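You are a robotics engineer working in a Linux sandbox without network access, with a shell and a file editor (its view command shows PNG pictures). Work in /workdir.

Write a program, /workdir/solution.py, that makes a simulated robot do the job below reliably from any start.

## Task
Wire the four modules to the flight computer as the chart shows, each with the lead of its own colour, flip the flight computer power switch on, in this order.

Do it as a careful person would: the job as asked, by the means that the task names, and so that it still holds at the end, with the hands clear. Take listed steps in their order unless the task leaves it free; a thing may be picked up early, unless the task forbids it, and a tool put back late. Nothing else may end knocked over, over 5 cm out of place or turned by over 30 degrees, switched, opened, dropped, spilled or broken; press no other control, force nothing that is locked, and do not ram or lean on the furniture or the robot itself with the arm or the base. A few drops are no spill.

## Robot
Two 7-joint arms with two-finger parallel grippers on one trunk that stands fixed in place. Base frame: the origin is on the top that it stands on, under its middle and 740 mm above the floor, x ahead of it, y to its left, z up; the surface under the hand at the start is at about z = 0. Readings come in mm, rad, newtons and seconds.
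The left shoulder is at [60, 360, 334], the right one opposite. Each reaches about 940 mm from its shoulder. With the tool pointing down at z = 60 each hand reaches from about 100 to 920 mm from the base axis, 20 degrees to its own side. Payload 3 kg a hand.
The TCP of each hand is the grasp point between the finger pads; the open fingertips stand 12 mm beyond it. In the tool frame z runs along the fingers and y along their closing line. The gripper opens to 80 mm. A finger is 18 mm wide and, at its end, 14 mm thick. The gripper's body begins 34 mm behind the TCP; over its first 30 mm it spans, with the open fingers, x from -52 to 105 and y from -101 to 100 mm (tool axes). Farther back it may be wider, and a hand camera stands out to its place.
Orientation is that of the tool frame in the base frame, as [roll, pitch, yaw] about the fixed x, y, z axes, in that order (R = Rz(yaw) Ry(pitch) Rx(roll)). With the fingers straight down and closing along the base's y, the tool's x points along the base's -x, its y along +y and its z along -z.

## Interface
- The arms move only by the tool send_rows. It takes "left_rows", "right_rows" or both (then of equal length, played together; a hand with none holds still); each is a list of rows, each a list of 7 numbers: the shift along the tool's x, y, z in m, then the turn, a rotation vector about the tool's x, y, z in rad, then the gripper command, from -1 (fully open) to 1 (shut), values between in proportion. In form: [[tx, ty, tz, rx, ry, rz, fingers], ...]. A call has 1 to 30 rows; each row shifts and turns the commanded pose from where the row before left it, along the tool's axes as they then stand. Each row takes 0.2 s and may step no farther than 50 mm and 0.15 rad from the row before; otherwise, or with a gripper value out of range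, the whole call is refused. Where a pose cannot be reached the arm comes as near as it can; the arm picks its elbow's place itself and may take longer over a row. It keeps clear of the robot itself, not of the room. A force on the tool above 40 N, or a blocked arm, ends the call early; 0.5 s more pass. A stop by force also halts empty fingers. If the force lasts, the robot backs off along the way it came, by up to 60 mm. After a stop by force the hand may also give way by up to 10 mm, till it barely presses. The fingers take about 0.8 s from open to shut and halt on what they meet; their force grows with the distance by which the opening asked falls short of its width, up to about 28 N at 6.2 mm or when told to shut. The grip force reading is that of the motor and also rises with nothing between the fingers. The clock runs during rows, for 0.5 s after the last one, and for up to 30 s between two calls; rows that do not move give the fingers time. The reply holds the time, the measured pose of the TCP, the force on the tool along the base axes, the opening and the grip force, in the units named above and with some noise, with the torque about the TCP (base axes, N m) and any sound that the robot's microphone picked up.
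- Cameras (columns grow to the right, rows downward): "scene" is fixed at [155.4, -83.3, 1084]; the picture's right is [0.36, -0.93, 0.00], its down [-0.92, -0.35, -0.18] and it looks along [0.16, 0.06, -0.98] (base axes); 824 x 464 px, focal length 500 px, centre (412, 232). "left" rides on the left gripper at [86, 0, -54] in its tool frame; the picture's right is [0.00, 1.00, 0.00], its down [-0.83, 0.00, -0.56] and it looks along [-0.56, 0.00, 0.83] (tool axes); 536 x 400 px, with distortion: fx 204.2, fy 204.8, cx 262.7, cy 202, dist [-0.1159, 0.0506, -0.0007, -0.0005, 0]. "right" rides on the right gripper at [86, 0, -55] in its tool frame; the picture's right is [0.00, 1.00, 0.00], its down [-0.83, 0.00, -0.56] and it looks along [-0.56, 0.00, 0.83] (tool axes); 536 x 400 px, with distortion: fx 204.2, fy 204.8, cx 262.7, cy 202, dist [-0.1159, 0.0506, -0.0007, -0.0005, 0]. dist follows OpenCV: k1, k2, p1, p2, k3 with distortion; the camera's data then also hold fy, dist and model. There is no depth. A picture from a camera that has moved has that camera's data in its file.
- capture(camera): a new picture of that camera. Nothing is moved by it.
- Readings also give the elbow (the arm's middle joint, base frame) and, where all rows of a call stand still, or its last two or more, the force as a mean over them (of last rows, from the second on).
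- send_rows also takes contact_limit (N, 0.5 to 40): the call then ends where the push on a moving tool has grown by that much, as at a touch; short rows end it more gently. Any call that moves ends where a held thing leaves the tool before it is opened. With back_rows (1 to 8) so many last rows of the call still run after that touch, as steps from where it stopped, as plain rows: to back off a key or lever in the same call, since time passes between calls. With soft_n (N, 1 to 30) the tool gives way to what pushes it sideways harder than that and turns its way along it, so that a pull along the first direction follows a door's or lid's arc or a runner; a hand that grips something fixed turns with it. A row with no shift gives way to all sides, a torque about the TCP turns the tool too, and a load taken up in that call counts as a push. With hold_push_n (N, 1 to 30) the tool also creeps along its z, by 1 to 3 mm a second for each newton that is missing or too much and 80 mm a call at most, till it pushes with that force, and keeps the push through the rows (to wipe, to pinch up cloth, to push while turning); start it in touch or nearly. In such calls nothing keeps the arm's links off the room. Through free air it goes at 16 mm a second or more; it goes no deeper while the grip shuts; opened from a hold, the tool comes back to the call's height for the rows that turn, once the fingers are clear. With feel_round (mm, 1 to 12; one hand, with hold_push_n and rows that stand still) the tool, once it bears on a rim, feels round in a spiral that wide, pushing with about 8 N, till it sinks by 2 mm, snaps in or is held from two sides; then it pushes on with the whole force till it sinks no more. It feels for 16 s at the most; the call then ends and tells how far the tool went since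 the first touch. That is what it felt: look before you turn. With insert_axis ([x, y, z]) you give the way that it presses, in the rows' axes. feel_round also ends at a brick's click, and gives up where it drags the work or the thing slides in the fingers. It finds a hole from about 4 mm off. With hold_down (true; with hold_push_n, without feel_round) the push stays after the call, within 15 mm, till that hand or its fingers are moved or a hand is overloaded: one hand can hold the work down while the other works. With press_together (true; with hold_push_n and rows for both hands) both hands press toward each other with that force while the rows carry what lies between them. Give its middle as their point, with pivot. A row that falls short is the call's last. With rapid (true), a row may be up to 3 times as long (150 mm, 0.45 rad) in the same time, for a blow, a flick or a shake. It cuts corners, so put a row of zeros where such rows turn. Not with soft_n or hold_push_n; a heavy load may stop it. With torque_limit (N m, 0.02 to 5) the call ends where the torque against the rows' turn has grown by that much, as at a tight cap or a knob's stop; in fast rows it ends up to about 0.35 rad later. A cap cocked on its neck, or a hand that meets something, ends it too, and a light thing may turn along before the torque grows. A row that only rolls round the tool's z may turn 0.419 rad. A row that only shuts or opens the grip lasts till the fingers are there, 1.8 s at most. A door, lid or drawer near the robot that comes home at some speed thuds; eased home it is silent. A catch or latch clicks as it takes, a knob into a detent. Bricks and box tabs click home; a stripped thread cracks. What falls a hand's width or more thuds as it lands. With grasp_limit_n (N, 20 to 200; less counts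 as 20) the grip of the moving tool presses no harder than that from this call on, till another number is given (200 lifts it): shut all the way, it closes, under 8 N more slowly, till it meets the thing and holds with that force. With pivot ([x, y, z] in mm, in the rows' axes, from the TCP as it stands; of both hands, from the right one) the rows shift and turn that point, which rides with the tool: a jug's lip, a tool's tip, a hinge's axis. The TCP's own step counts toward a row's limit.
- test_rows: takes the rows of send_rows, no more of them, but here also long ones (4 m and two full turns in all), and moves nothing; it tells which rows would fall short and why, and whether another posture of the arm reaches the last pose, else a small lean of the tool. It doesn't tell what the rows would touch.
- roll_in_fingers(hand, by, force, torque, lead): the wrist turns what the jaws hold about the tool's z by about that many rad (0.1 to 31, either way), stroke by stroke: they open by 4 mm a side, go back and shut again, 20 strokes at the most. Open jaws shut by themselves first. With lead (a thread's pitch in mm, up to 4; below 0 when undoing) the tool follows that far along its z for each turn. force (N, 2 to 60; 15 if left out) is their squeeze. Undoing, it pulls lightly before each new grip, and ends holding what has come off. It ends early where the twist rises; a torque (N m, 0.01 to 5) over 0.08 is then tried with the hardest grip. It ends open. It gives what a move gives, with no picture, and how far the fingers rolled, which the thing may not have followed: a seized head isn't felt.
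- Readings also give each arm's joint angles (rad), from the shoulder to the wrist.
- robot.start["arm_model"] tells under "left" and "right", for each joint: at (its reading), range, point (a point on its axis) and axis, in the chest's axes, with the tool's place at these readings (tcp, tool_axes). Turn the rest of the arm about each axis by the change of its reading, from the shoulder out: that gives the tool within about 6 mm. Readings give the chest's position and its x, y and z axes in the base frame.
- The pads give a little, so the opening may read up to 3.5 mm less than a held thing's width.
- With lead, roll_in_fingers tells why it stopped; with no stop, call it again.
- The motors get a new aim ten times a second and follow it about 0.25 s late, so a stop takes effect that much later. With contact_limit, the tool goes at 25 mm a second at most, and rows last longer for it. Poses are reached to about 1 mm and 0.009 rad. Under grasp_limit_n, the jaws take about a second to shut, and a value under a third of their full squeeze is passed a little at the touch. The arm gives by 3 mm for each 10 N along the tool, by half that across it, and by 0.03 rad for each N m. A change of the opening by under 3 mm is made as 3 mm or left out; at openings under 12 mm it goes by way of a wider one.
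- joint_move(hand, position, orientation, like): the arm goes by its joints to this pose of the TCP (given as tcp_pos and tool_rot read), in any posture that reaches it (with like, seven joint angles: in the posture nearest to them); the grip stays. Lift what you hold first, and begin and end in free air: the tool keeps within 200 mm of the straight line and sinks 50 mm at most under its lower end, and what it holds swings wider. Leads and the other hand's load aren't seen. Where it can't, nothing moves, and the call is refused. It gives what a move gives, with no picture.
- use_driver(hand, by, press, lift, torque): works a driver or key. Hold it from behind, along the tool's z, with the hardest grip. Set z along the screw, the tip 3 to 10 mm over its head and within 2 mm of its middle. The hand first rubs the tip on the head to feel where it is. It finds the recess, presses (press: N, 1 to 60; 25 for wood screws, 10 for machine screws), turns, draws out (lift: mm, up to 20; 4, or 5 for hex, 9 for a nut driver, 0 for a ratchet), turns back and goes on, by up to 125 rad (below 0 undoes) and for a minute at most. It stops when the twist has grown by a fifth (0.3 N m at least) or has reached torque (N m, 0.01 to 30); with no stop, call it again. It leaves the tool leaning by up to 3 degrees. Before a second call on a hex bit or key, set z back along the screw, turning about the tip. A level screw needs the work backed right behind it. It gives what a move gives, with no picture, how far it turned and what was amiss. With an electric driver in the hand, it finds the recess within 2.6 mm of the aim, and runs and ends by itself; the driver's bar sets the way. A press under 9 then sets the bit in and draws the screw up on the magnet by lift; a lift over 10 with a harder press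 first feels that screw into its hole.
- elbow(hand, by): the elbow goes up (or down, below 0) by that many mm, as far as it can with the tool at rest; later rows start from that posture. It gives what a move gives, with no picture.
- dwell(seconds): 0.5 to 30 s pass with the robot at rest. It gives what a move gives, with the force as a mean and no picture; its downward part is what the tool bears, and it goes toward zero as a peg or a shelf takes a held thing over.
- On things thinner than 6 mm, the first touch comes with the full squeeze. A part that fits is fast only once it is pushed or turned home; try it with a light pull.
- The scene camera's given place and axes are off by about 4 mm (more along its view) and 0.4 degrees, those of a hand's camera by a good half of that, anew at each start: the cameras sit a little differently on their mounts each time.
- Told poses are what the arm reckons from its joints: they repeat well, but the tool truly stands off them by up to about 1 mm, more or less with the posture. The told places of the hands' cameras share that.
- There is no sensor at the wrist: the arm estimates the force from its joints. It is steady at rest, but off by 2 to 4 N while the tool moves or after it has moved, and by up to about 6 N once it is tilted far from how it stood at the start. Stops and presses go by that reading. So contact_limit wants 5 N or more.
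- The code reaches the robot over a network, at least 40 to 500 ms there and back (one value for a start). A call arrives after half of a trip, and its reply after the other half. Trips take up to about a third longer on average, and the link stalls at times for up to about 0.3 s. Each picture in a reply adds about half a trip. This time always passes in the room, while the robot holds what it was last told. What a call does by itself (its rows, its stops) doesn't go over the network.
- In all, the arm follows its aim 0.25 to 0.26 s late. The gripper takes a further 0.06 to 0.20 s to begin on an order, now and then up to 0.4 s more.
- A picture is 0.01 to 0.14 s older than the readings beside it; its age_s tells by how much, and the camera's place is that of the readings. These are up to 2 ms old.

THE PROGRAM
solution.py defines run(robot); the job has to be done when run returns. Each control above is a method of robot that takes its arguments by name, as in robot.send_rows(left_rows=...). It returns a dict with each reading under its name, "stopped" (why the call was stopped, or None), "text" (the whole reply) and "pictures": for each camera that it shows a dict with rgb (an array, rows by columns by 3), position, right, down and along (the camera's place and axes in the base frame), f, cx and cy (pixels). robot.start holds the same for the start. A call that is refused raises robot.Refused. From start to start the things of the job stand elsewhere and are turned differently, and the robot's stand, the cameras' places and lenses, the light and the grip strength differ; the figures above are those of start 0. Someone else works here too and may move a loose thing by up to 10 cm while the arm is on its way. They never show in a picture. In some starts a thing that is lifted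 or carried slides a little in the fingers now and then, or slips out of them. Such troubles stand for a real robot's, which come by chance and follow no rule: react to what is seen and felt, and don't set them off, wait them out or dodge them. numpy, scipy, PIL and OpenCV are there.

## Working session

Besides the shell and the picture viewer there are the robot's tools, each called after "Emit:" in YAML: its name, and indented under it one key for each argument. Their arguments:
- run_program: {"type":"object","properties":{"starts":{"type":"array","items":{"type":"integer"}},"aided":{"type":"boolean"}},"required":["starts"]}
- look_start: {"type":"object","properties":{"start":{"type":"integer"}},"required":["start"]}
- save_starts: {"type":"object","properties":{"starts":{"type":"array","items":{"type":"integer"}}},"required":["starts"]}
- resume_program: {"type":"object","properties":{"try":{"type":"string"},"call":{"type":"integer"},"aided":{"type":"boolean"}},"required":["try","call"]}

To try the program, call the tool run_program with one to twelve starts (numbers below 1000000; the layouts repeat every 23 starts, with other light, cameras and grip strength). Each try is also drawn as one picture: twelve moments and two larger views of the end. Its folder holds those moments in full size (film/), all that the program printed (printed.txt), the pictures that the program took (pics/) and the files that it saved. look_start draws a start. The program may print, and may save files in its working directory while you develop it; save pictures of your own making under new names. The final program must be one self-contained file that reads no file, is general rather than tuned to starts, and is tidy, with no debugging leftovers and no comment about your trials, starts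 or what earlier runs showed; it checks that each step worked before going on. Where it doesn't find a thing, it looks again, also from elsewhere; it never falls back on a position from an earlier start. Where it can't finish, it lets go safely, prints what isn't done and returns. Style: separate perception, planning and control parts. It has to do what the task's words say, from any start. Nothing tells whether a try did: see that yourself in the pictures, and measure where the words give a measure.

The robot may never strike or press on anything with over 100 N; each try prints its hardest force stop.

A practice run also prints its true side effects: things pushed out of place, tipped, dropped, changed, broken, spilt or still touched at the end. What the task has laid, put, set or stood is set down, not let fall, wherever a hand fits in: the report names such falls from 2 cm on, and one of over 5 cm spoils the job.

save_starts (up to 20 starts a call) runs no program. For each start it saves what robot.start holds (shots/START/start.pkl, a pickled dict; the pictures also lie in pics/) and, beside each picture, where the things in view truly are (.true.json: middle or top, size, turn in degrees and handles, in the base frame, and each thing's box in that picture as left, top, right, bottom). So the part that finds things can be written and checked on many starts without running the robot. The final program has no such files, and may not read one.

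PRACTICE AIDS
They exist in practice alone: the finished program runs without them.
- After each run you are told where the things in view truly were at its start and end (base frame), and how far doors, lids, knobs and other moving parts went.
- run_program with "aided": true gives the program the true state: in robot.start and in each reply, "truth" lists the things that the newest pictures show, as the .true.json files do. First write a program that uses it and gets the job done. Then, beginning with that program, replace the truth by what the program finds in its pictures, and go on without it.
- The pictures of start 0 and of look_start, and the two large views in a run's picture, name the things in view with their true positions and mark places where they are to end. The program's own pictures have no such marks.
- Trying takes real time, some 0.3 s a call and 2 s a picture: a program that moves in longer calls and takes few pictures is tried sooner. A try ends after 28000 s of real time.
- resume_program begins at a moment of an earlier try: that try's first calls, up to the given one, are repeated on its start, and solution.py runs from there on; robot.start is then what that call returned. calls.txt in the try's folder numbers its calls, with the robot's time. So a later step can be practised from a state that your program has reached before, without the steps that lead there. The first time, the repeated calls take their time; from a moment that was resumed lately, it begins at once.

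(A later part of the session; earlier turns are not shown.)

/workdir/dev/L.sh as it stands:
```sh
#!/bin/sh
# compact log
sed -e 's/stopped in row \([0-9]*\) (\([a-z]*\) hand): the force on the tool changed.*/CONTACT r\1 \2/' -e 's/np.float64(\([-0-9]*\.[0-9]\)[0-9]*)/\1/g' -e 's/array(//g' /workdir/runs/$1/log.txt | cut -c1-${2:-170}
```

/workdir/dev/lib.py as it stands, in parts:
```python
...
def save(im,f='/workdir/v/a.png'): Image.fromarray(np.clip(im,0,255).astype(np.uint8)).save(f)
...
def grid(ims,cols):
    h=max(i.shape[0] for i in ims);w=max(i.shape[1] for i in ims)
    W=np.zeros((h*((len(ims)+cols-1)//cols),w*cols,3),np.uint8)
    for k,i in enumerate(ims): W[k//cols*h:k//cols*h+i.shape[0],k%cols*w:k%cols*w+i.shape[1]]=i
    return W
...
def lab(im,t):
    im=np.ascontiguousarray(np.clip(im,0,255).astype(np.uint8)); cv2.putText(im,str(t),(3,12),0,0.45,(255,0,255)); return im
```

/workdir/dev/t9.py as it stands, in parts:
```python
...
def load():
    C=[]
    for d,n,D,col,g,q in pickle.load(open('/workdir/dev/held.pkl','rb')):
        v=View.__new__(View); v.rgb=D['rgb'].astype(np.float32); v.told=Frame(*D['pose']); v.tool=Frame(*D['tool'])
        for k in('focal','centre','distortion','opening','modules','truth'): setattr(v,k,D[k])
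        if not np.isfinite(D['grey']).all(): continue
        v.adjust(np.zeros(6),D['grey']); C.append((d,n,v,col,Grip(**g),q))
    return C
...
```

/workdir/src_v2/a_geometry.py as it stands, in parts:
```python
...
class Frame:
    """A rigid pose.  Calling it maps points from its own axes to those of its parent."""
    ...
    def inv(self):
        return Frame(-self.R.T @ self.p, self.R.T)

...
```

View /workdir/v/a.png

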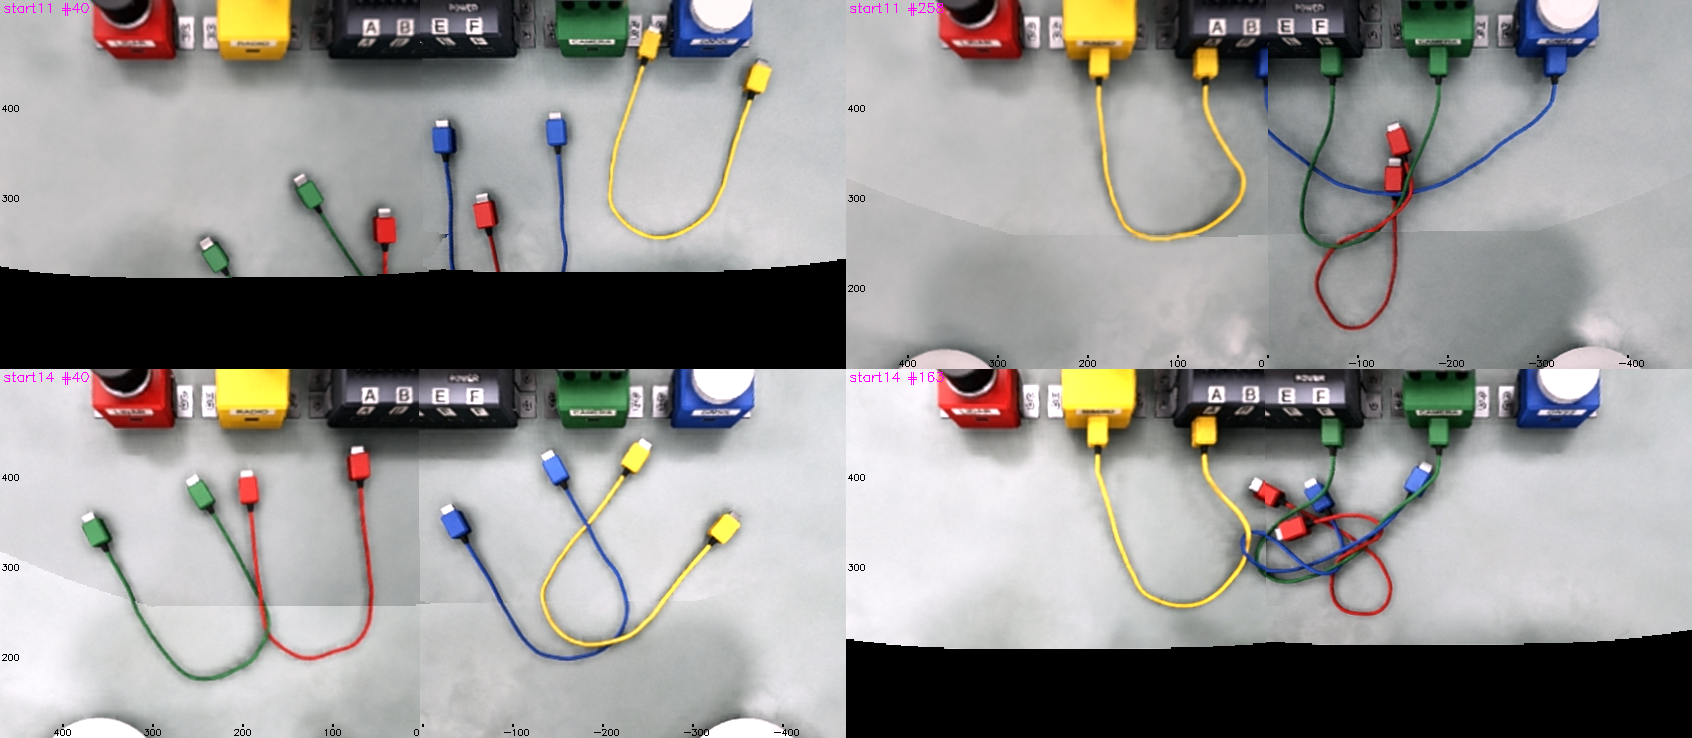

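```bash
cd /workdir && ls dev shots/0 shots/0/pics && cat dev/t1.py && cat dev/lib.py && python3 -c "
import json
d=json.load(open('shots/14/pics/000_scene.true.json'))
for t in (d if isinstance(d,list) else d['things']): print({k:v for k,v in t.items() if k!='box'})
" | cut -c1-260 | head -30
```

```text
dev:
L.sh
Q.pkl
S.sh
ba.py
ba2.py
base.py
base2.py
cam.py
col.py
edit.py
held.pkl
kin.py
lib.py
m.py
mk.py
mont.py
pics.py
q5r.npy
show.py
t1.py
t10.py
t11.py
t2.py
t3.py
t4.py
t5.py
t6.py
t7.py
t8.py
t9.py
tr.py
u1.py
u2.py
u3.py
u4.py

shots/0:
pics
start.pkl

shots/0/pics:
000_left.json
000_left.png
000_left.true.json
000_right.json
000_right.png
000_right.true.json
000_scene.json
000_scene.png
000_scene.true.json
exec(open('/workdir/dev/lib.py').read())
import time
def setup(d):
    j=Job(Replay(d)); j.find_rig(); return j
def state(j,truth):
    for s in j.rig.sockets:
        p=(j.rig.frame@s.seat).p
        s.filled=any(t['name']=='plug' and np.linalg.norm(np.array(t['centre'])-p)<5 for t in truth)
if __name__=='__main__':
  for d in ('017_start3','017_start5','017_start0'):
    j=setup(d); rec=j.robot.rec; W=views_of(rec); cal={a.side:(a.mount,a.grey) for a in j.arms.values()}
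    pairs=[n for n in W if n+1 in W and n>38 and abs(W[n][2]['left_tcp_pos'][2]-230)<3]
    for n in pairs[::3]:
        vs=[mkview(W[n],cal),mkview(W[n+1],cal)]
        for v in vs: v.modules=j.rig.modules()
        state(j,vs[0].truth+vs[1].truth)
        out=[]
        for s in j.rig.sockets:
            got=[]
            note=lambda *a: got.append(a)
            r=sits_at(vs,s.colour,j.rig.frame@s.seat)
            if s.filled or r or (got and got[0][4]>0.2): out.append(f"{s.name[4:8]}:{int(s.filled)}{int(r)} "+(f"{got[0][3].round(1)} {got[0][4]:.2f}" if got else 'unseen'))
        print(d,n,' | '.join(out))
import sys,pickle,glob,numpy as np,cv2
from PIL import Image
np.set_printoptions(precision=2,suppress=True,linewidth=170)
VERB=[False]
def note(*a):
    if VERB[0]: print('   ',*a)
for f in sorted(glob.glob('/workdir/src/[a-w]_*.py')): exec(compile(open(f).read(),f,'exec'))
def save(im,f='/workdir/v/a.png'): Image.fromarray(np.clip(im,0,255).astype(np.uint8)).save(f)
def mapimg(T,leads={},s=1):
    im=np.where(T.source[...,None]>=0,200+10*(T.source[...,None]%4),90)*np.ones(3)
    C={'red':(230,0,0),'yellow':(220,170,0),'green':(0,150,0),'blue':(0,60,230)}
    for c,m in T.masks.items(): im[m]=C[c]
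    im=np.ascontiguousarray(im.astype(np.uint8))
    for c,l in leads.items():
        if l is None: continue
        cv2.polylines(im,[T.cells(l.cable).round().astype(np.int32)],False,(0,0,0),1)
        for p in l.plugs:
            if p:
                cv2.polylines(im,[T.cells(p.pose(np.array([[-14,-10,0],[-14,10,0],[14,10,0],[26,0,0],[14,-10,0]]))).round().astype(np.int32)],True,(255,0,255) if p.on_side else (0,0,0),1)
    return im[::-1,::-1]
def grid(ims,cols):
    h=max(i.shape[0] for i in ims);w=max(i.shape[1] for i in ims)
    W=np.zeros((h*((len(ims)+cols-1)//cols),w*cols,3),np.uint8)
    for k,i in enumerate(ims): W[k//cols*h:k//cols*h+i.shape[0],k%cols*w:k%cols*w+i.shape[1]]=i
    return W
def loadrec(d):
    if not d.startswith('/'): d='/workdir/runs/'+d
    out=[]
    with open(d+'/rec.pkl','rb') as f:
        while True:
            try: out.append(pickle.load(f))
            except EOFError: break
    return out
def unpack(r):
    r=dict(r)
    if r.get('pictures'): r['pictures']={c:{**p,'rgb':cv2.imdecode(p['rgb'],1)} for c,p in r['pictures'].items()}
    return r
def views_of(rec):
    """call number -> (side, View, truth)"""
    last=rec[0][2]; out={}
    for n,(name,kw,r) in enumerate(rec):
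        if 'left_tcp_pos' in r: last=r
        if name=='capture' and kw['camera']!='scene':
            s=kw['camera']; out[n]=(s,r,last)
    return out
def mkview(item,cal=None):
    s,r,last=item
    v=View(unpack(r)['pictures'][s],Frame(last[s+'_tcp_pos'],Rotation.from_euler('xyz',last[s+'_tool_rot']).as_matrix()),last[s+'_grip_width'])
    v.side=s; v.truth=r.get('truth')
    return v.adjust(*cal[s][:2]) if cal else v
class Stop(BaseException): pass
class Replay:
    class Refused(Exception): pass
    def __init__(s,d,upto=10**9): s.rec=loadrec(d); s.n=0; s.start=s.rec[0][2]; s.upto=upto
    def __getattr__(s,name):
        def call(**kw):
            s.n+=1
            if s.n>=len(s.rec) or s.n>s.upto or s.rec[s.n][0]!=name: raise Stop((s.n,name))
            if 'refused' in s.rec[s.n][2]: raise s.Refused()
            return unpack(s.rec[s.n][2])
        return call
def lab(im,t):
    im=np.ascontiguousarray(np.clip(im,0,255).astype(np.uint8)); cv2.putText(im,str(t),(3,12),0,0.45,(255,0,255)); return im
{'name': 'data lead', 'centre': [275.0, 117.0, 4.0], 'corners': [[362.0, 191.0, 7.0], [214.0, 161.0, 2.0], [219.0, 68.0, 2.0], [388.0, 69.0, 7.0]], 'top_z': 7.0}
{'name': 'plug', 'centre': [384.0, 193.0, 7.0], 'size': [20.0, 14.0, 47.0], 'yaw': -84.0, 'tilt': 90, 'foot_top_z': [0.0, 14.0]}
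{'name': 'plug', 'centre': [410.0, 72.0, 7.0], 'size': [20.0, 14.0, 47.0], 'yaw': -84.0, 'tilt': 90, 'foot_top_z': [0.0, 14.0]}
{'name': 'data lead', 'centre': [285.0, -207.0, 4.0], 'corners': [[268.0, -132.0, 2.0], [215.0, -195.0, 6.0], [326.0, -318.0, 7.0], [402.0, -223.0, 7.0]], 'top_z': 7.0}
{'name': 'plug', 'centre': [420.0, -235.0, 7.0], 'size': [20.0, 14.0, 47.0], 'yaw': -125.0, 'tilt': 90, 'foot_top_z': [0.0, 14.0]}
{'name': 'plug', 'centre': [342.0, -332.0, 7.0], 'size': [20.0, 14.0, 47.0], 'yaw': -130.0, 'tilt': 90, 'foot_top_z': [0.0, 14.0]}
{'name': 'data lead', 'centre': [250.0, 246.0, 4.0], 'corners': [[319.0, 350.0, 7.0], [177.0, 256.0, 3.0], [227.0, 173.0, 7.0], [360.0, 233.0, 7.0]], 'top_z': 8.0}
{'name': 'plug', 'centre': [338.0, 359.0, 7.0], 'size': [20.0, 14.0, 47.0], 'yaw': -63.0, 'tilt': 90, 'foot_top_z': [0.0, 14.0]}
{'name': 'plug', 'centre': [379.0, 244.0, 7.0], 'size': [20.0, 14.0, 47.0], 'yaw': -59.0, 'tilt': 90, 'foot_top_z': [0.0, 14.0]}
{'name': 'data lead', 'centre': [270.0, -154.0, 3.0], 'corners': [[328.0, -49.0, 7.0], [202.0, -134.0, 2.0], [241.0, -225.0, 2.0], [388.0, -159.0, 8.0]], 'top_z': 8.0}
{'name': 'plug', 'centre': [347.0, -39.0, 7.0], 'size': [20.0, 14.0, 47.0], 'yaw': -62.0, 'tilt': 90, 'foot_top_z': [0.0, 14.0]}
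{'name': 'plug', 'centre': [407.0, -149.0, 7.0], 'size': [20.0, 14.0, 47.0], 'yaw': -61.0, 'tilt': 88, 'foot_top_z': [0.0, 15.0]}
{'name': 'flight computer power switch', 'centre': [497.0, -70.0, 72.0], 'handles': [[495.0, -70.0, 76.0]], 'moves': 'turns', 'axis': [0.0, 1.0, 0.0], 'pivot': [505.0, -70.0, 55.0], 'now': -0.0, 'shut_open': [0.0, 50.0]}
{'name': 'brushless motor', 'centre': [764.0, 262.0, 178.0], 'size': [54.0, 28.0, 36.0], 'yaw': 70.0, 'tilt': 0, 'foot_top_z': [160.0, 196.0]}
{'name': 'wiring chart', 'centre': [624.0, 0.0, 171.0], 'size': [420.0, 102.0, 341.0], 'yaw': -90.0, 'tilt': 0, 'foot_top_z': [0.0, 341.0]}
{'name': 'propeller', 'centre': [880.0, -210.0, 168.0], 'size': [200.0, 33.0, 16.0], 'yaw': -2.0, 'tilt': 0, 'foot_top_z': [160.0, 176.0]}
```

```bash
cd /workdir && sed -n 1,110p src/b_perception.py
```

```text
# =============================================================================================
# Perception
# =============================================================================================

# Each colour's hue and its tolerance in degrees, and its least saturation; the table counts as grey.
COLOURS = {'red': (2, 20, 0.25), 'yellow': (42, 20, 0.27), 'green': (135, 38, 0.19), 'blue': (224, 25, 0.30)}
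LEVEL_AXES = np.array([[0, -1.0, 0], [-1.0, 0, 0]])      # right and down on a level face
FRONT_AXES = np.array([[0, -1.0, 0], [0, 0, -1.0]])      # right and down on a front face


def sample(image, uv):
    """The image's values at pixel positions of any shape, 0 outside of it."""
    return map_coordinates(image.astype(np.float32, copy=False), [uv[..., 1], uv[..., 0]], order=1)


class View:
    """One picture of a hand camera, with the geometry to look up points of the room in it."""

    def __init__(self, picture, tool, opening):
        self.rgb = np.asarray(picture['rgb'])[..., :3].astype(np.float32)
        self.told = Frame(picture['position'], np.transpose([picture[k] for k in ('right', 'down', 'along')]))
        self.focal = np.array([picture['f'], picture.get('fy', picture['f'])])
        self.centre = np.array([picture['cx'], picture['cy']])
        self.distortion = np.array(picture.get('dist', np.zeros(5)), float)
        self.tool, self.opening = tool, opening
        self.modules = {}           # the solid of each colour against which a plug's edge is lost
        self.adjust(np.zeros(6), np.full(3, 170.0))

    def adjust(self, mount, grey):
        """Take in the camera's error on its mount and the colour that the table has in it."""
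        self.pose = self.told.nudged(mount)
        self.image = self.rgb / grey.astype(np.float32)
        self.white = self.image.min(2)
        self.hsv = cv2.cvtColor(cv2.GaussianBlur(self.image, (0, 0), 0.6), cv2.COLOR_RGB2HSV)
        self.tints = {}
        palm = np.linspace(PALM[5], PALM[7], 15)
        self.blocked = self.cover([self.tool(part) for part in finger_parts(self.opening)])
        edge = self.project(self.tool(palm))
        self.blocked |= np.arange(len(self.rgb))[:, None] > np.interp(np.arange(self.rgb.shape[1]), *edge.T) - 4
        return self

    def project(self, points, pose=None):
        q = (pose or self.pose).inv(points)
        depth = np.maximum(q[..., 2], 1e-3)
        x, y = np.clip(q[..., 0] / depth, -2.5, 2.5), np.clip(q[..., 1] / depth, -2.5, 2.5)
        k1, k2, p1, p2, k3 = self.distortion
        r2 = x * x + y * y
        gain = 1 + r2 * (k1 + r2 * (k2 + r2 * k3))
        xy = np.stack([x * gain + 2 * p1 * x * y + p2 * (r2 + 2 * x * x),
                       y * gain + p1 * (r2 + 2 * y * y) + 2 * p2 * x * y], -1)
        return xy * self.focal + self.centre

    def cover(self, solids, margin=1):
        """The pixels that these convex solids cover."""
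        mask = np.zeros(self.rgb.shape[:2], np.uint8)
        for corners in solids:
            points = np.concatenate([corners] + [(corners[:, None] * t + corners * (1 - t)).reshape(-1, 3)
                                                 for t in (0.25, 0.5)])
            cv2.fillConvexPoly(mask, cv2.convexHull(np.round(self.project(points)).astype(np.int32)), 1)
        return cv2.dilate(mask, np.ones((2 * margin + 1,) * 2, np.uint8)) > 0

    def sees(self, points):
        """Which of the points lie in the picture and are not behind the hand."""
        return sample(~self.blocked, self.project(points)) > 0.99

    def margin(self, uv):
        """How far these pixel positions lie inside the picture."""
        return np.minimum(uv, np.array(self.rgb.shape[1::-1]) - uv).min(-1)

    def tint(self, colour):
        """How strongly each pixel has this colour; 1 is the threshold."""
        if colour not in self.tints:
            hue, tolerance, least = COLOURS[colour]
            off = np.abs((self.hsv[..., 0] - hue + 180) % 360 - 180)
            value = self.hsv[..., 2]
            fit = np.clip((tolerance - off) / 8 + 0.5, 0, 1)
            self.tints[colour] = fit * self.hsv[..., 1] * value / (value + 0.1) / least
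        return self.tints[colour]

    def patch(self, image, middle, axes, size, scale):
        """The image on a rectangle in the room, at scale pixels a millimetre."""
        i, j = (np.arange(-round(s * scale / 2), round(s * scale / 2) + 1) / scale for s in size)
        uv = self.project(middle + i[None, :, None] * axes[0] + j[:, None, None] * axes[1]).astype(np.float32)
        return cv2.remap(image.astype(np.float32, copy=False), uv[..., 0], uv[..., 1], cv2.INTER_LINEAR)


def table_grey(view):
    """The colour of the bare table in this picture."""
    below = np.r_[view.pose.p[:2], 0]
    pixels = view.patch(view.rgb, below, LEVEL_AXES, (500, 200), 0.25).reshape(-1, 3)
    return np.median(pixels[pixels.min(1) > 30], axis=0)


# --------------------------------------------------------------------------------- the rig

def label_template(size, scale, offsets=(0.0,), border=2.0, ink=0.55):
    """Light labels with some print, at these offsets in a row on a darker ground."""
    half = np.array([max(offsets) + size[0] / 2, size[1] / 2]) + border
    i, j = (np.arange(-round(h * scale), round(h * scale) + 1) / scale for h in half)
    across = size[0] / 2 - np.abs(i[:, None] - np.array(offsets)).min(1)
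    inside = np.minimum(across[None, :], size[1] / 2 - np.abs(j)[:, None])
    template = np.clip(inside * scale + 0.5, 0, 1) - ink * np.clip((inside - 2.0) * scale + 0.5, 0, 1)
    return cv2.GaussianBlur(template.astype(np.float32), (0, 0), max(0.4 * scale, 0.8))


def match(view, image, middle, axes, template, scale, reach):
    """Where on a plane the template fits best, within reach of middle; and how well."""
    size = (np.array(template.shape[::-1]) - 1) / scale + 2 * np.array(reach)
```

```bash
cd /workdir && cat > dev/u5.py <<'E'
exec(open('/workdir/dev/lib.py').read())
import json
ims=[]
for s in range(23):
    S=pickle.load(open(f'/workdir/shots/{s}/start.pkl','rb')); p=S['pictures']['scene']
    R=np.transpose([p[k] for k in ('right','down','along')]); F=Frame(p['position'],R)
    sc=0.42
    x,y=np.meshgrid(np.arange(560,20,-1/sc),np.arange(520,-520,-1/sc),indexing='ij')
    q=F.inv(np.stack([x,y,0*x],-1)); uv=(q[...,:2]/q[...,2:]*p['f']+(p['cx'],p['cy'])).astype(np.float32)
    ims.append(lab(cv2.remap(np.asarray(p['rgb'])[...,:3],uv[...,0],uv[...,1],cv2.INTER_CUBIC),s))
save(grid(ims,4))
E
python3 dev/u5.py
```

```text
(no output)
```

View /workdir/v/a.png

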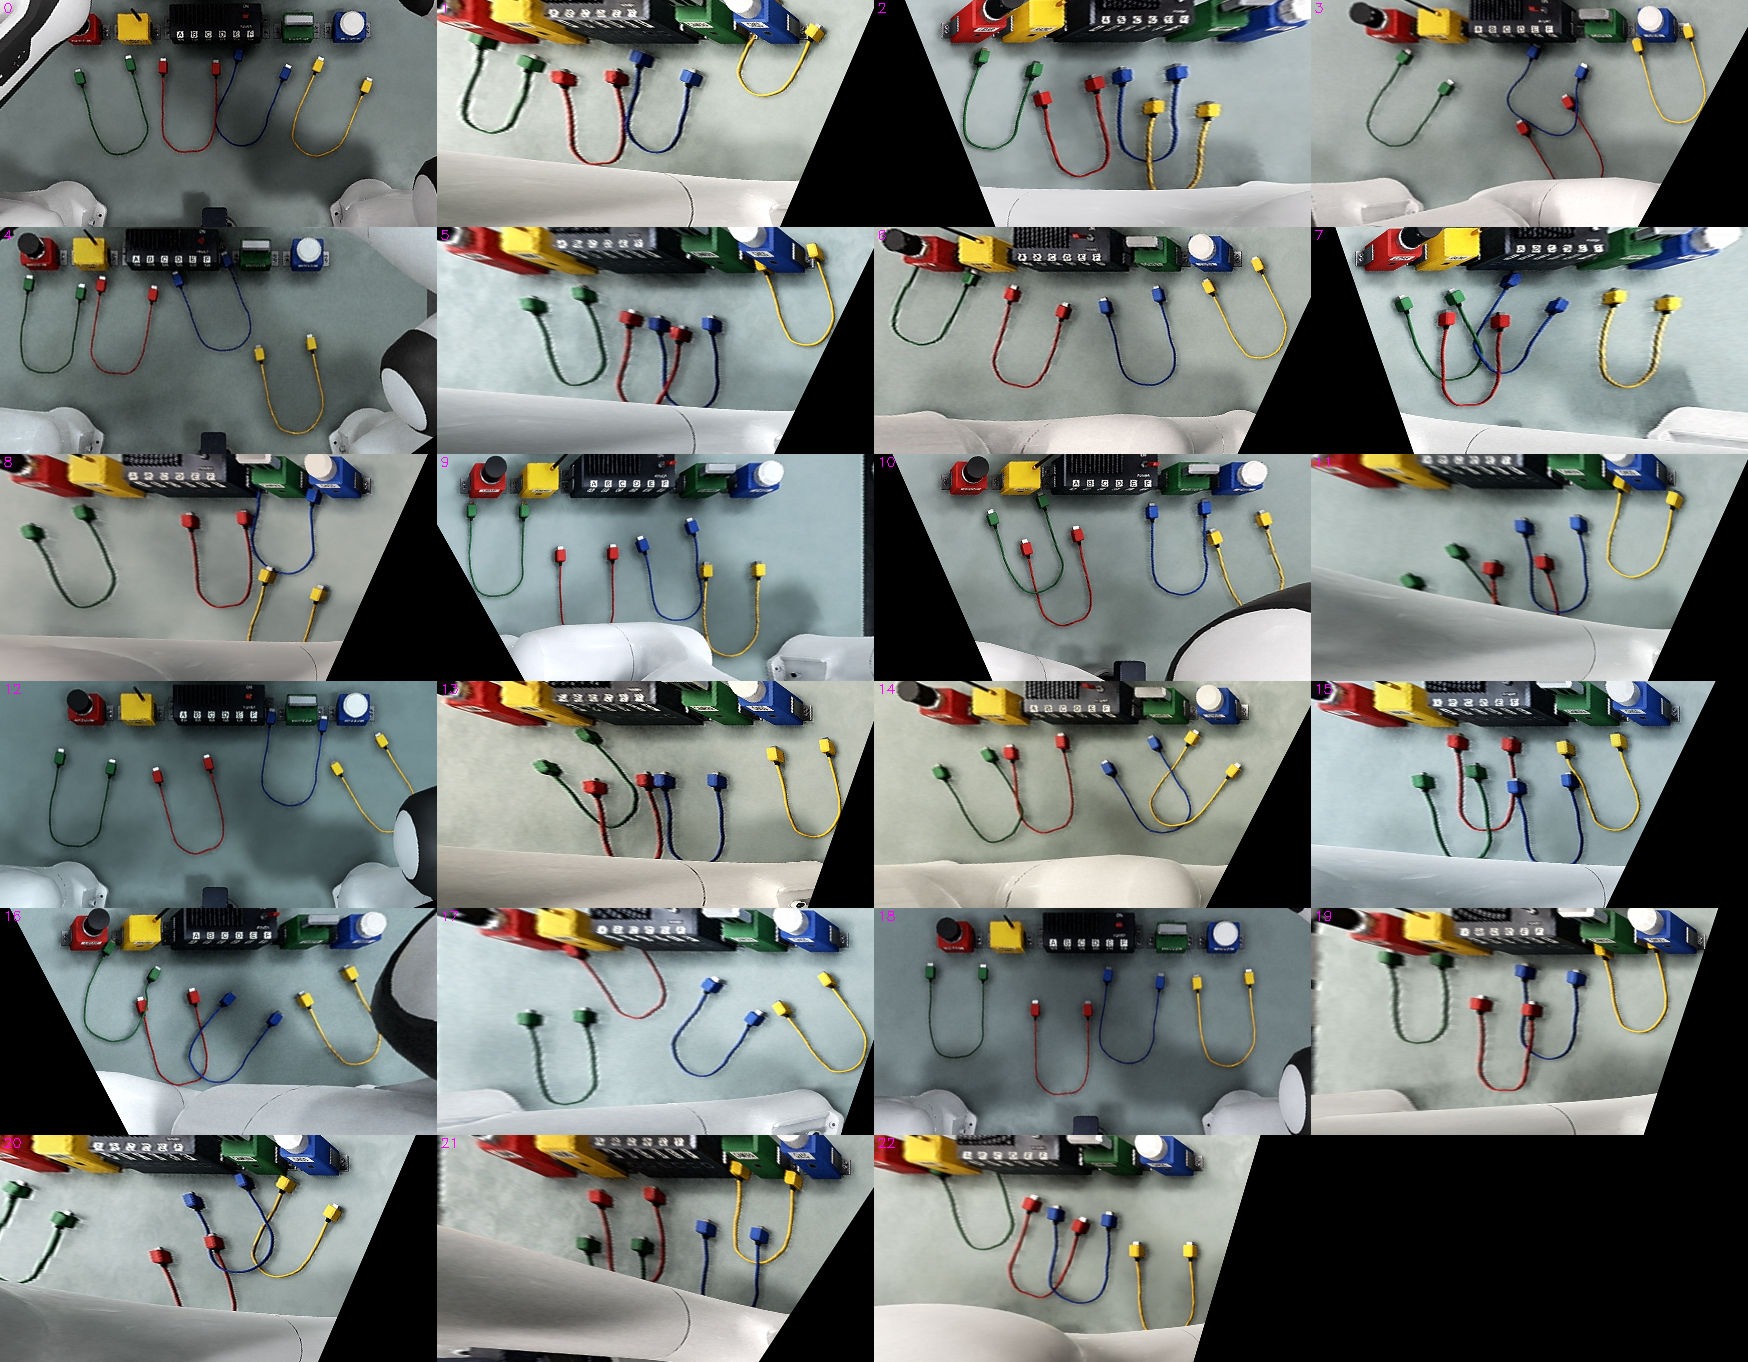

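View /workdir/shots/14/pics/000_scene.png

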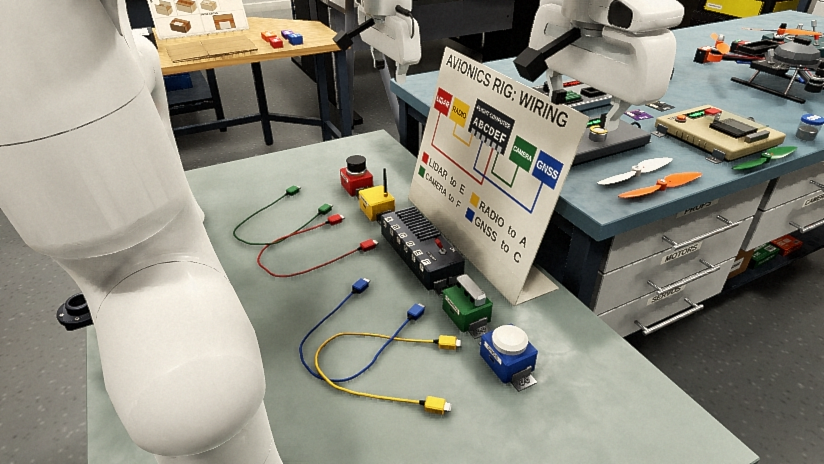

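```bash
cd /workdir && cat > dev/u6.py <<'E'
exec(open('/workdir/dev/lib.py').read())
ims=[]
for s in (0,4,9,12,14,18,10,6):
    S=pickle.load(open(f'/workdir/shots/{s}/start.pkl','rb')); p=S['pictures']['scene']
    R=np.transpose([p[k] for k in ('right','down','along')]); F=Frame(p['position'],R)
    sc=0.2
    x,y=np.meshgrid(np.arange(800,-200,-1/sc),np.arange(1000,-1000,-1/sc),indexing='ij')
    q=F.inv(np.stack([x,y,0*x],-1)); uv=(q[...,:2]/np.maximum(q[...,2:],1)*p['f']+(p['cx'],p['cy'])).astype(np.float32)
    im=cv2.remap(np.asarray(p['rgb'])[...,:3],uv[...,0],uv[...,1],cv2.INTER_CUBIC)
    for yy in (-600,600): im[::4,int((1000-yy)*sc)]=(255,0,255)
    ims.append(lab(im,s))
save(grid(ims,4))
E
python3 dev/u6.py; dev/L.sh 019_start12 260 | awk '{n=substr($1,2)+0} n>=288 && n<=392' | grep -v " sits " | cut -c1-230; cat dev/tr.py
```

```text
#288 lead red 425 [([332.0, 149.0], 16, 1.0, False), ([362.0, 29.0], 15, 1.0, False)] [[309.0, 142.0], [338.0, 23.0]]
#290 MOVE red left 51 [332. 149.] 16 the red module 8.0 0.28
#294 pick [329.8  146.96   7.14] [-0.37  2.78 16.78] 0.84 False
#302 held [-0.39 -0.    0.3 ] [ 0.02 -0.21 -0.01] 1.0 18.9
#307   . send_rows 573.1 CONTACT r9 left
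#307 push the red module False [-6.4 -0.6 -0.2]
#310 held [-0.37 -0.    0.39] [ 0.01 -0.24 -0.01] 1.0 18.9
#313   . send_rows 589.9 the left tool went since the first touch: [2.5, -1.4, -1.1] stopped in row 10 (left hand): it sank and bears again, or is held from two sides; the commanded pose is now the measured one
#313 push the red module False [-6.9 -2.1 -1.6]
#328 lead red 430 [([358.0, 34.0], -26, 1.0, False), ([364.0, 310.0], 19, 1.0, False)] [[336.0, 44.0], [340.0, 301.0]]
#330 MOVE red right 74 [364. 310.] 19 the red module 8.0 0.28
#335 pick [365.35 310.15   6.84] [-0.23  3.12 19.8 ] 0.95 False
#340 held [0.21 0.   0.7 ] [-0.01 -0.28  0.02] 1.0 18.9
#345   . send_rows 650.6 CONTACT r10 right
#345 push the red module False [-7.8  0.3 -0.1]
#348 held [ 0.44 -0.    0.63] [ 0.  -0.2  0. ] 1.0 18.9
#354   . send_rows 666.1 the right tool went since the first touch: [8.6, -0.8, 1.4] heard: snap stopped in row 10 (right hand): it sank and bears again, or is held from two sides; the commanded pose is now the measured one
#354 push the red module True [ 1.5 -0.7  1.4]
#361 lead red 430 [None, ([356.0, 35.0], -27, 1.0, False)] [[416.0, 310.0], [332.0, 47.0]]
#363 MOVE red right 0 [356.  35.] -27 port E 24.3 0.0
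#367 pick [357.48  33.92   6.61] [  0.1    1.78 -26.82] 0.97 False
#375 held [1.82 0.22 0.53] [ 0.16 -0.32  0.16] 0.77 5.4
#380   . send_rows 712.5 CONTACT r12 right
#380 push port E False [-2.5  0.8 -1. ]
#383 held [3.68 0.12 0.91] [ 0.04 -0.53  0.43] 0.79 5.4
#389   . send_rows 738.0 the right tool went since the first touch: [2.3, -3.0, -4.0] stopped in row 10 (right hand): the held thing left the tool; the commanded pose is now the measured one
#389 push port E False [-2.5 -2.3 -4.8]
#391 SETBACK the plug slipped from the fingers
exec(open('/workdir/dev/lib.py').read())
d,rg=sys.argv[1].split(':'); lo,hi=map(int,rg.split('-')); rec=loadrec(d)
for n in range(lo,hi+1):
    name,kw,r=rec[n]
    if name in('capture','test_rows'): print(n,name,kw.get('camera',''), r['text'][:150] if name=='test_rows' and 'short' in r['text'] else ''); continue
    if 'refused' in r: print(n,name,'REFUSED'); continue
    for s in ('left','right'):
        if s+'_rows' in kw or kw.get('hand')==s:
            if len(sys.argv)>2 and s!=sys.argv[2]: continue
            R=Rotation.from_euler('xyz',r[s+'_tool_rot']).as_matrix()@np.diag([-1.,1,-1]); y,l,ro=Rotation.from_matrix(R).as_euler('ZYX')
            print(n,name[:5],s[0],len(kw.get(s+'_rows',[])),r['time_s'],np.round(r[s+'_tcp_pos'],1),'yl %.2f %.2f'%(y,-l),'F',np.round(r[s+'_ft_force']).astype(int),'w',r[s+'_grip_width'],'q',np.round(r[s+'_joint angles'],1),'STOP' if r['stopped'] else '', 'OOR' if 'out of reach' in r['text'] else '',' '.join(l for l in r['text'].split('\n') if l.startswith('heard')))
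```

View /workdir/v/a.png

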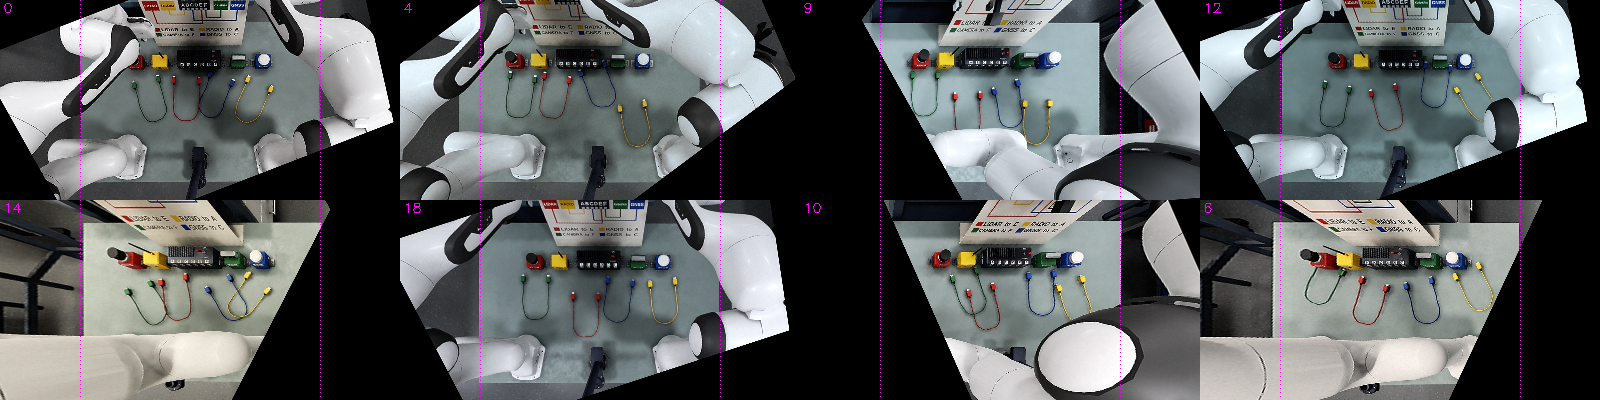

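```bash
cd /workdir && python3 dev/tr.py 019_start12:303-314 | cut -c1-150; python3 dev/tr.py 019_start12:341-355| cut -c1-150; python3 dev/tr.py 019_start12:377-382| cut -c1-150; python3 dev/tr.py 019_start12:488-500| cut -c1-150; dev/L.sh 019_start12 200 | grep -E "calib|chart"; for s in 3 5 6 8 13; do echo "== $s"; dev/S.sh 019_start$s | cut -c1-210; done
```

```text
303 send_ l 5 567.6 [414.7 310.   33.2] yl -0.00 0.27 F [-1  1  0] w 18.9 q [ 0.2  0.4 -0.   2.9  0.1 -0.4  0.1]   
304 send_ l 1 568.7 [414.9 309.4  33.7] yl -0.00 0.27 F [-1  0  0] w 18.9 q [ 0.2  0.4 -0.   2.9  0.1 -0.4  0.1]   
305 send_ l 1 569.6 [414.9 309.4  33.6] yl -0.00 0.27 F [-1  0  0] w 18.9 q [ 0.2  0.4 -0.   2.9  0.1 -0.4  0.1]   
306 send_ l 1 570.6 [414.3 309.9  33.5] yl -0.00 0.28 F [-1 -1  0] w 18.9 q [ 0.2  0.4 -0.   2.9  0.1 -0.4  0.1]   
307 send_ l 12 573.1 [423.4 309.1  33.4] yl -0.01 0.27 F [-2 -1  0] w 18.9 q [ 0.2  0.4 -0.   2.9  0.1 -0.4  0.1] STOP  
308 send_ l 5 574.9 [402.7 310.6  34. ] yl 0.01 0.29 F [-1  1  0] w 18.9 q [ 0.2  0.4 -0.   3.   0.1 -0.5  0.1]   
309 send_ l 4 577.7 [354.2 309.8  56.7] yl -0.00 -0.20 F [ 1  1 -2] w 18.9 q [ 0.2  0.1 -0.   2.9  0.1  0.4  0.1]   
310 capture left 
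311 send_ l 5 581.5 [414.8 310.   33.5] yl -0.00 0.28 F [-1  1 -2] w 18.9 q [ 0.2  0.4 -0.   2.9  0.1 -0.4  0.1]   
312 send_ l 1 582.4 [419.  309.8  33.3] yl -0.00 0.27 F [-5 -2 -1] w 18.9 q [ 0.2  0.4 -0.   2.9  0.1 -0.4  0.1]   
313 send_ l 10 589.9 [422.9 307.6  32. ] yl 0.01 0.26 F [-2 -2  0] w 18.9 q [ 0.3  0.4 -0.   2.9  0.1 -0.4  0.1] STOP  
314 send_ l 5 591.6 [402.7 310.1  34.1] yl -0.00 0.27 F [2 2 1] w 18.9 q [ 0.2  0.4 -0.   3.   0.1 -0.4  0.1]   
341 send_ r 5 645.0 [414.2 310.   34.5] yl 0.00 0.28 F [0 1 1] w 18.9 q [ 0.9  1.   0.3  1.3 -0.7  0.8  1.5]   
342 send_ r 1 645.9 [413.3 311.1  34.6] yl 0.00 0.28 F [1 0 0] w 18.9 q [ 0.9  1.   0.3  1.3 -0.7  0.8  1.5]   
343 send_ r 1 646.8 [415.  310.2  34.4] yl 0.00 0.28 F [0 1 0] w 18.9 q [ 0.9  1.   0.3  1.3 -0.7  0.8  1.5]   
344 send_ r 1 647.8 [414.5 311.2  34.1] yl 0.00 0.28 F [0 0 0] w 18.9 q [ 0.9  1.   0.3  1.3 -0.7  0.8  1.5]   
345 send_ r 12 650.6 [421.6 311.   34.5] yl 0.00 0.27 F [ 0  1 -1] w 18.9 q [ 0.9  1.1  0.3  1.3 -0.7  0.8  1.5] STOP  
346 send_ r 4 652.1 [402.8 310.6  34.5] yl 0.00 0.27 F [ 0  0 -1] w 18.9 q [ 0.9  1.   0.3  1.3 -0.7  0.8  1.5]   
347 send_ r 4 654.9 [355.  310.2  57.5] yl 0.00 -0.20 F [ 1  2 -1] w 18.9 q [ 0.8  1.1  0.5  1.2 -0.3  1.   1.2]   
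348 capture right 
349 send_ r 5 658.5 [414.2 310.6  35.1] yl 0.00 0.28 F [ 0  1 -1] w 18.9 q [ 0.9  1.   0.2  1.3 -0.7  0.8  1.5]   
350 send_ r 1 659.5 [414.  310.5  33.9] yl 0.00 0.28 F [1 1 0] w 18.9 q [ 0.9  1.   0.2  1.3 -0.7  0.8  1.5]   
351 send_ r 1 660.4 [414.  310.5  35. ] yl 0.00 0.28 F [1 1 0] w 18.9 q [ 0.9  1.   0.2  1.3 -0.7  0.8  1.5]   
352 send_ r 1 661.3 [414.  311.6  34.5] yl 0.00 0.27 F [1 1 0] w 18.9 q [ 0.9  1.   0.2  1.3 -0.6  0.8  1.5]   
353 send_ r 1 662.2 [419.3 310.4  34.6] yl 0.00 0.27 F [0 1 0] w 18.9 q [ 0.9  1.   0.2  1.3 -0.6  0.8  1.5]   
354 send_ r 10 666.1 [430.7 310.   36.1] yl 0.00 0.23 F [-2  2 -2] w 18.9 q [ 0.9  1.1  0.3  1.2 -0.6  0.9  1.4] STOP  heard: snap
355 send_ r 1 667.6 [430.8 310.   36.1] yl 0.00 0.23 F [-1  1 -1] w 31.0 q [ 0.9  1.1  0.3  1.2 -0.6  0.9  1.4]   
377 send_ r 1 707.5 [400.  -47.3  29.6] yl 0.01 -0.01 F [-1  2  0] w 5.4 q [ 0.3  0.5  0.4  2.5 -0.6  0.3  1.1]   
378 send_ r 1 708.4 [398.9 -47.7  29.4] yl -0.00 -0.00 F [0 2 0] w 5.4 q [ 0.3  0.5  0.4  2.5 -0.6  0.3  1.2]   
379 send_ r 1 709.3 [400.3 -48.2  29.3] yl -0.00 -0.00 F [ 0  1 -1] w 5.4 q [ 0.3  0.5  0.4  2.5 -0.6  0.3  1.1]   
380 send_ r 12 712.5 [412.2 -46.9  28.6] yl 0.01 -0.02 F [ 3  1 -1] w 5.4 q [ 0.2  0.5  0.4  2.4 -0.6  0.3  1.1] STOP  
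381 send_ r 5 714.2 [386.4 -48.8  30.3] yl -0.01 0.00 F [ 2  1 -2] w 5.4 q [ 0.3  0.4  0.4  2.5 -0.6  0.3  1.2]   
382 send_ r 3 716.6 [354.5 -48.4  57.2] yl -0.01 -0.20 F [ 1  1 -1] w 5.4 q [ 0.   0.4  0.7  2.5 -0.3  0.5  0.9]   
488 send_ r 1 904.6 [412.2 191.3  35.6] yl 0.01 0.29 F [0 0 0] w 18.9 q [ 0.7  0.8  0.4  1.8 -1.   0.6  1.7]   
489 send_ r 1 905.5 [411.1 190.7  34.8] yl 0.01 0.29 F [ 0  1 -1] w 18.9 q [ 0.7  0.8  0.4  1.8 -1.   0.6  1.7]   
490 send_ r 1 906.5 [411.2 190.8  34.9] yl 0.01 0.29 F [ 0  0 -1] w 18.9 q [ 0.7  0.8  0.4  1.8 -1.   0.6  1.7]   
491 send_ r 12 909.8 [426.  190.4  36.7] yl -0.00 0.28 F [ 0  1 -2] w 18.9 q [ 0.7  0.8  0.4  1.8 -0.9  0.6  1.7] STOP  
492 send_ r 6 911.7 [399.7 190.6  34.2] yl 0.01 0.29 F [1 2 0] w 18.9 q [ 0.7  0.8  0.4  1.8 -1.   0.6  1.7]   
493 send_ r 4 914.5 [353.2 190.3  57.3] yl -0.01 -0.20 F [ 0  0 -1] w 18.9 q [ 0.4  0.8  0.7  1.8 -0.5  0.8  1.3]   
494 capture right 
495 send_ r 5 918.1 [412.  190.9  34.7] yl 0.00 0.29 F [0 0 0] w 18.9 q [ 0.7  0.8  0.4  1.8 -0.9  0.6  1.7]   
496 send_ r 1 919.2 [411.1 191.   35. ] yl -0.00 0.29 F [ 0  1 -1] w 18.9 q [ 0.7  0.8  0.4  1.8 -0.9  0.6  1.7]   
497 send_ r 1 920.1 [416.9 190.3  35. ] yl 0.01 0.28 F [ 0  1 -1] w 18.9 q [ 0.7  0.8  0.4  1.8 -0.9  0.6  1.7]   
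498 send_ r 10 928.0 [426.8 190.9  37.6] yl -0.02 0.23 F [0 1 0] w 18.9 q [ 0.6  0.8  0.4  1.8 -0.9  0.6  1.6] STOP  
499 send_ r 6 929.9 [399.3 190.4  35. ] yl 0.00 0.29 F [1 1 0] w 18.9 q [ 0.7  0.8  0.3  1.8 -0.9  0.6  1.7]   
500 send_ r 4 932.6 [353.9 190.   56.9] yl -0.01 -0.20 F [ 2  1 -2] w 18.9 q [ 0.4  0.8  0.7  1.8 -0.5  0.8  1.3]   
#18 calib 65 0.1
#18 calibrated left [ 1.82 -1.96  1.28] [-0.21 -0.07 -0.13] [453.51  -0.56  -1.64] -0.12
#22 chart {'red': 3.98, 'yellow': 0.02, 'blue': 2.01}
#24 chart {}
#24 chart {'red': 3.96, 'yellow': -0.02, 'blue': 1.96}
#26 chart {}
#26 chart {'blue': 2.48}
#26 chart {'red': 4.0, 'yellow': 0.03, 'green': 4.98, 'blue': 2.02}
#39 calib 66 0.09
#39 calibrated right [-1.28  0.25  0.18] [ 0.04 -0.04 -0.12] [455.05   0.51  -0.89] 0.14
== 3

#41 green 430 (344,205,-38,1),(419,305,-36,.98) => r26 [344 205] -38 green-m 0 |ok
#62 green 435 -,(370,168,68,1) => r4 [370 168] 68 port F 0.14 |SB#67 plug does not lie free where it 
#72 green 435 -,(370,168,67,1) => l206 [350 121] 48 drag [311 116]
#92 green 435 -,(349,130,54,1) => r4 [349 130] 54 port F 0.14 |ok
#116 yellow 430 (445,-257,18,.88),(477,-379,-4,.83) => l212 [388 -271] 13 drag [329 -264]
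#140 yellow 430 (388,-263,5,1),(477,-379,-4,.82) => r360 [401 -392] 12 drag [362 -385]
#159 yellow 425 (388,-263,9,1),(439,-383,2,1) => l48 [388 -263] 9 yellow-m 0.28 |ok
#192 yellow 430 -,(353,-204,-76,.79) => l4 [353 -204] -76 port A 0.14 |ok
#225 blue 430 (382,-121,-23,1),(431,-6,-24,1) => r0 [382 -121] -23 blue-m 0 c241 |push NO [-4.5 0.7 -1 ] <#250 right tool went since first touch: [8.4, 0.7, 0.9]> |ok
#257 blue 435 -,(412,-28,35,1) => l8 [412 -28] 35 port C 0.28 |ok
#289 red 430 (247,16,27,1),(342,-93,13,.93) => l58 [247 16] 27 red-m 0.28 |ok
#313 red 435 -,(345,-89,-76,.98) => l237 [323 7] -79 drag [244 68]
#333 red 435 -,(309,-4,-57,.93) => r0 [309 -4] -57 port E boot |ok <#367 heard: click> |#375 END 1460
== 5

#44 green 430 (376,291,12,1),(401,169,10,1) => r20 [401 169] 10 green-m 0 |ok
#68 green 435 -,(341,163,71,1) => r4 [341 163] 71 port F 0.14 |ok
#95 yellow 430 (495,-380,11,.95),(465,-259,17,.9) => l219 [390 -274] 14 drag [331 -266]
#118 yellow 430 (408,-259,6,1),(495,-379,9,.97) => r364 [409 -394] 17 drag [350 -384] c125
#140 yellow 430 (409,-259,12,1),(436,-377,2,1) => l47 [409 -259] 12 yellow-m 0.28 |ok
#167 yellow 430 -,(341,-204,-63,.7) => l0 [341 -204] -63 port A 0 |ok
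#196 blue 430 (329,-131,-1,1),(327,-9,0,1) => r0 [329 -131] -1 blue-m 0 |ok
#221 blue 435 -,(329,-7,26,1) => l0 [329 -7] 26 port C 0 |ok
#251 red 435 (356,-56,-16,1),(345,58,-16,.98) => l52 [345 58] -16 red-m 0.28 |ok
#276 red 435 -,(352,-57,-57,.93) => r100 [352 -57] -57 [303 -24] 0
#297 red 430 -,(300,-23,-53,.89) => r0 [300 -23] -53 port E boot |ok <#330 heard: click> |#338 END 1387
== 6

#41 yellow 430 (418,-294,24,1),(469,-408,25,1) => r232 [433 -426] 17 drag [353 -434]
#63 yellow 430 (395,-434,1,1),(417,-295,19,1) => l90 [417 -295] 19 yellow-m 0.28 |ok
#87 yellow 430 -,(326,-201,-81,.74) => l0 [326 -201] -81 port A 0 |ok
#111 green 420 (437,254,-31,.97),- => l394 [424 405] -30 drag [286 550] c118
#135 green 425 (373,331,-40,.93),(352,495,-42,.65) => l111 [373 331] -40 green-m 0 |ok
#167 yellow 470 -,(444,189,-97,.92) |SB#167 yellow lead is out of reach
#170 yellow 490 -,- |SB#171 yellow lead is out of reach
#177 yellow 435 -,(443,186,-16,.7) => r352 [258 167] 41 drag [219 176] <#190 heard: pop>
#199 yellow 430 -,(406,188,-5,.65) => r324 [235 172] 28 drag [193 129]
#222 yellow 405 -,(354,188,9,.7) => r18 [354 188] 9 yellow-m 0.28 |ok
#247 green 430 -,(287,169,92,.97) => l245 [286 120] -76 drag [305 64]
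#269 green 430 -,(288,107,91,.96) => r100 [288 107] 91 [327 -20] 0
#296 green 430 -,(330,-18,15,.93) => r4 [330 -18] 15 port F 0.14 |ok
#327 blue 430 (371,-56,13,1),(394,-176,4,1) => r0 [394 -176] 4 blue-m 0 |ok
#353 blue 435 -,(372,-55,17,1) => l0 [372 -55] 17 port C 0 |ok
#382 red 430 (359,41,-19,1),(399,158,-14,1) => l50 [399 158] -14 red-m 0.28 |ok
#408 red 435 -,(360,41,-24,1) => r0 [360 41] -24 port E boot |ok <#447 heard: click> |#455 END 1727
== 8

#44 yellow 425 (269,-136,-19,1),(228,-254,-19,.97) => l25 [269 -136] -19 yellow-m 0.28 c63 |push NO [-2.2 0.3 -0.3] <#71 left tool went since first touch: [7.3, 0.1, 1.5] > |ok
#78 yellow 425 -,(228,-138,-83,1) => l0 [228 -138] -83 port A 0 |ok
#107 green 430 (415,280,22,1),(369,396,22,.98) => l54 [415 280] 22 green-m 0.14 |ok
#131 green 430 -,(313,197,87,1) => r4 [313 197] 87 port F 0.14 |SB#135 plug does not lie free where it 
#140 green 430 -,(313,197,87,1) => r222 [310 154] 87 drag [285 99]
#162 green 430 -,(300,138,73,1) => r100 [300 138] 73 [362 -32] 0
#184 green 420 -,(361,-32,1,1) => r4 [361 -32] 1 port F 0.14 |ok
#207 blue 430 (453,-241,-18,1),(488,-120,-18,1) => l210 [396 -229] 0 drag [337 -239]
#229 blue 430 (398,-236,-2,1),(488,-121,-18,1) => l401 [311 -110] 47 drag [235 -133]
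#251 blue 430 (401,-238,-2,1),(408,-112,-6,1) => r0 [401 -238] -2 blue-m 0 |ok
#277 blue 430 -,(408,-111,-4,1) => r212 [369 -111] 6 drag [322 -149] c284
#299 blue 430 -,(354,-125,34,1) => l0 [354 -125] 34 port C 0 |ok
#322 red 435 (408,40,-15,1),(400,-88,1,.92,True) => l55 [408 40] -15 red-m 0.28 |ok
#345 red 435 -,(386,-40,-59,1) => l214 [357 8] -39 drag [281 34] c352
#365 red 435 -,(330,19,-45,1) => r0 [330 19] -45 port E boot |ok <#396 heard: click> |#404 END 1509
== 13

#41 green 425 (350,252,37,1),(426,153,38,1) => l195 [389 126] 15 drag [352 142]
#66 green 430 (349,252,36,1),(394,138,21,1) => r14 [394 138] 21 green-m 0.14 |ok
#95 green 435 -,(307,187,74,1) => r4 [307 187] 74 port F 0.14 |ok
#121 yellow 430 (378,-288,10,1),(398,-411,9,1) => l63 [378 -288] 10 yellow-m 0.28 |ok
#144 yellow 430 -,(293,-201,-76,.73) => l398 [304 58] 67 drag [306 98] c151
#166 yellow 430 -,(276,-164,-91,.8) => r340 [259 63] 73 drag [256 103]
#186 yellow 430 -,(247,-140,-94,1) => l0 [247 -140] -94 port A 0 |ok
#215 blue 430 (294,-167,-15,1),(317,-24,-1,1) => r51 [294 -167] -15 blue-m 0 c230 |push NO [-9.7 -0.1 -1.1] <#239 right tool went since first touch: [7.2, 0.2, 2.7]> |ok
#246 blue 435 -,(314,-15,38,1) => l0 [314 -15] 38 port C 0 |ok
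#281 red 80 (384,-26,-47,1),(321,16,23,.81) => l51 [321 16] 23 red-m 0.28 |ok
#308 red 430 -,(382,-17,-49,1) => l108 [382 -17] -49 [351 24] 0.28 |SB#311 plug does not lie free where it 
#316 red 435 -,(382,-16,-51,1) => l203 [352 11] -34 drag [296 34]
#343 red 440 -,(332,9,-43,1) => r0 [332 9] -43 port E boot |ok <#379 heard: click> |#387 END 1498
```

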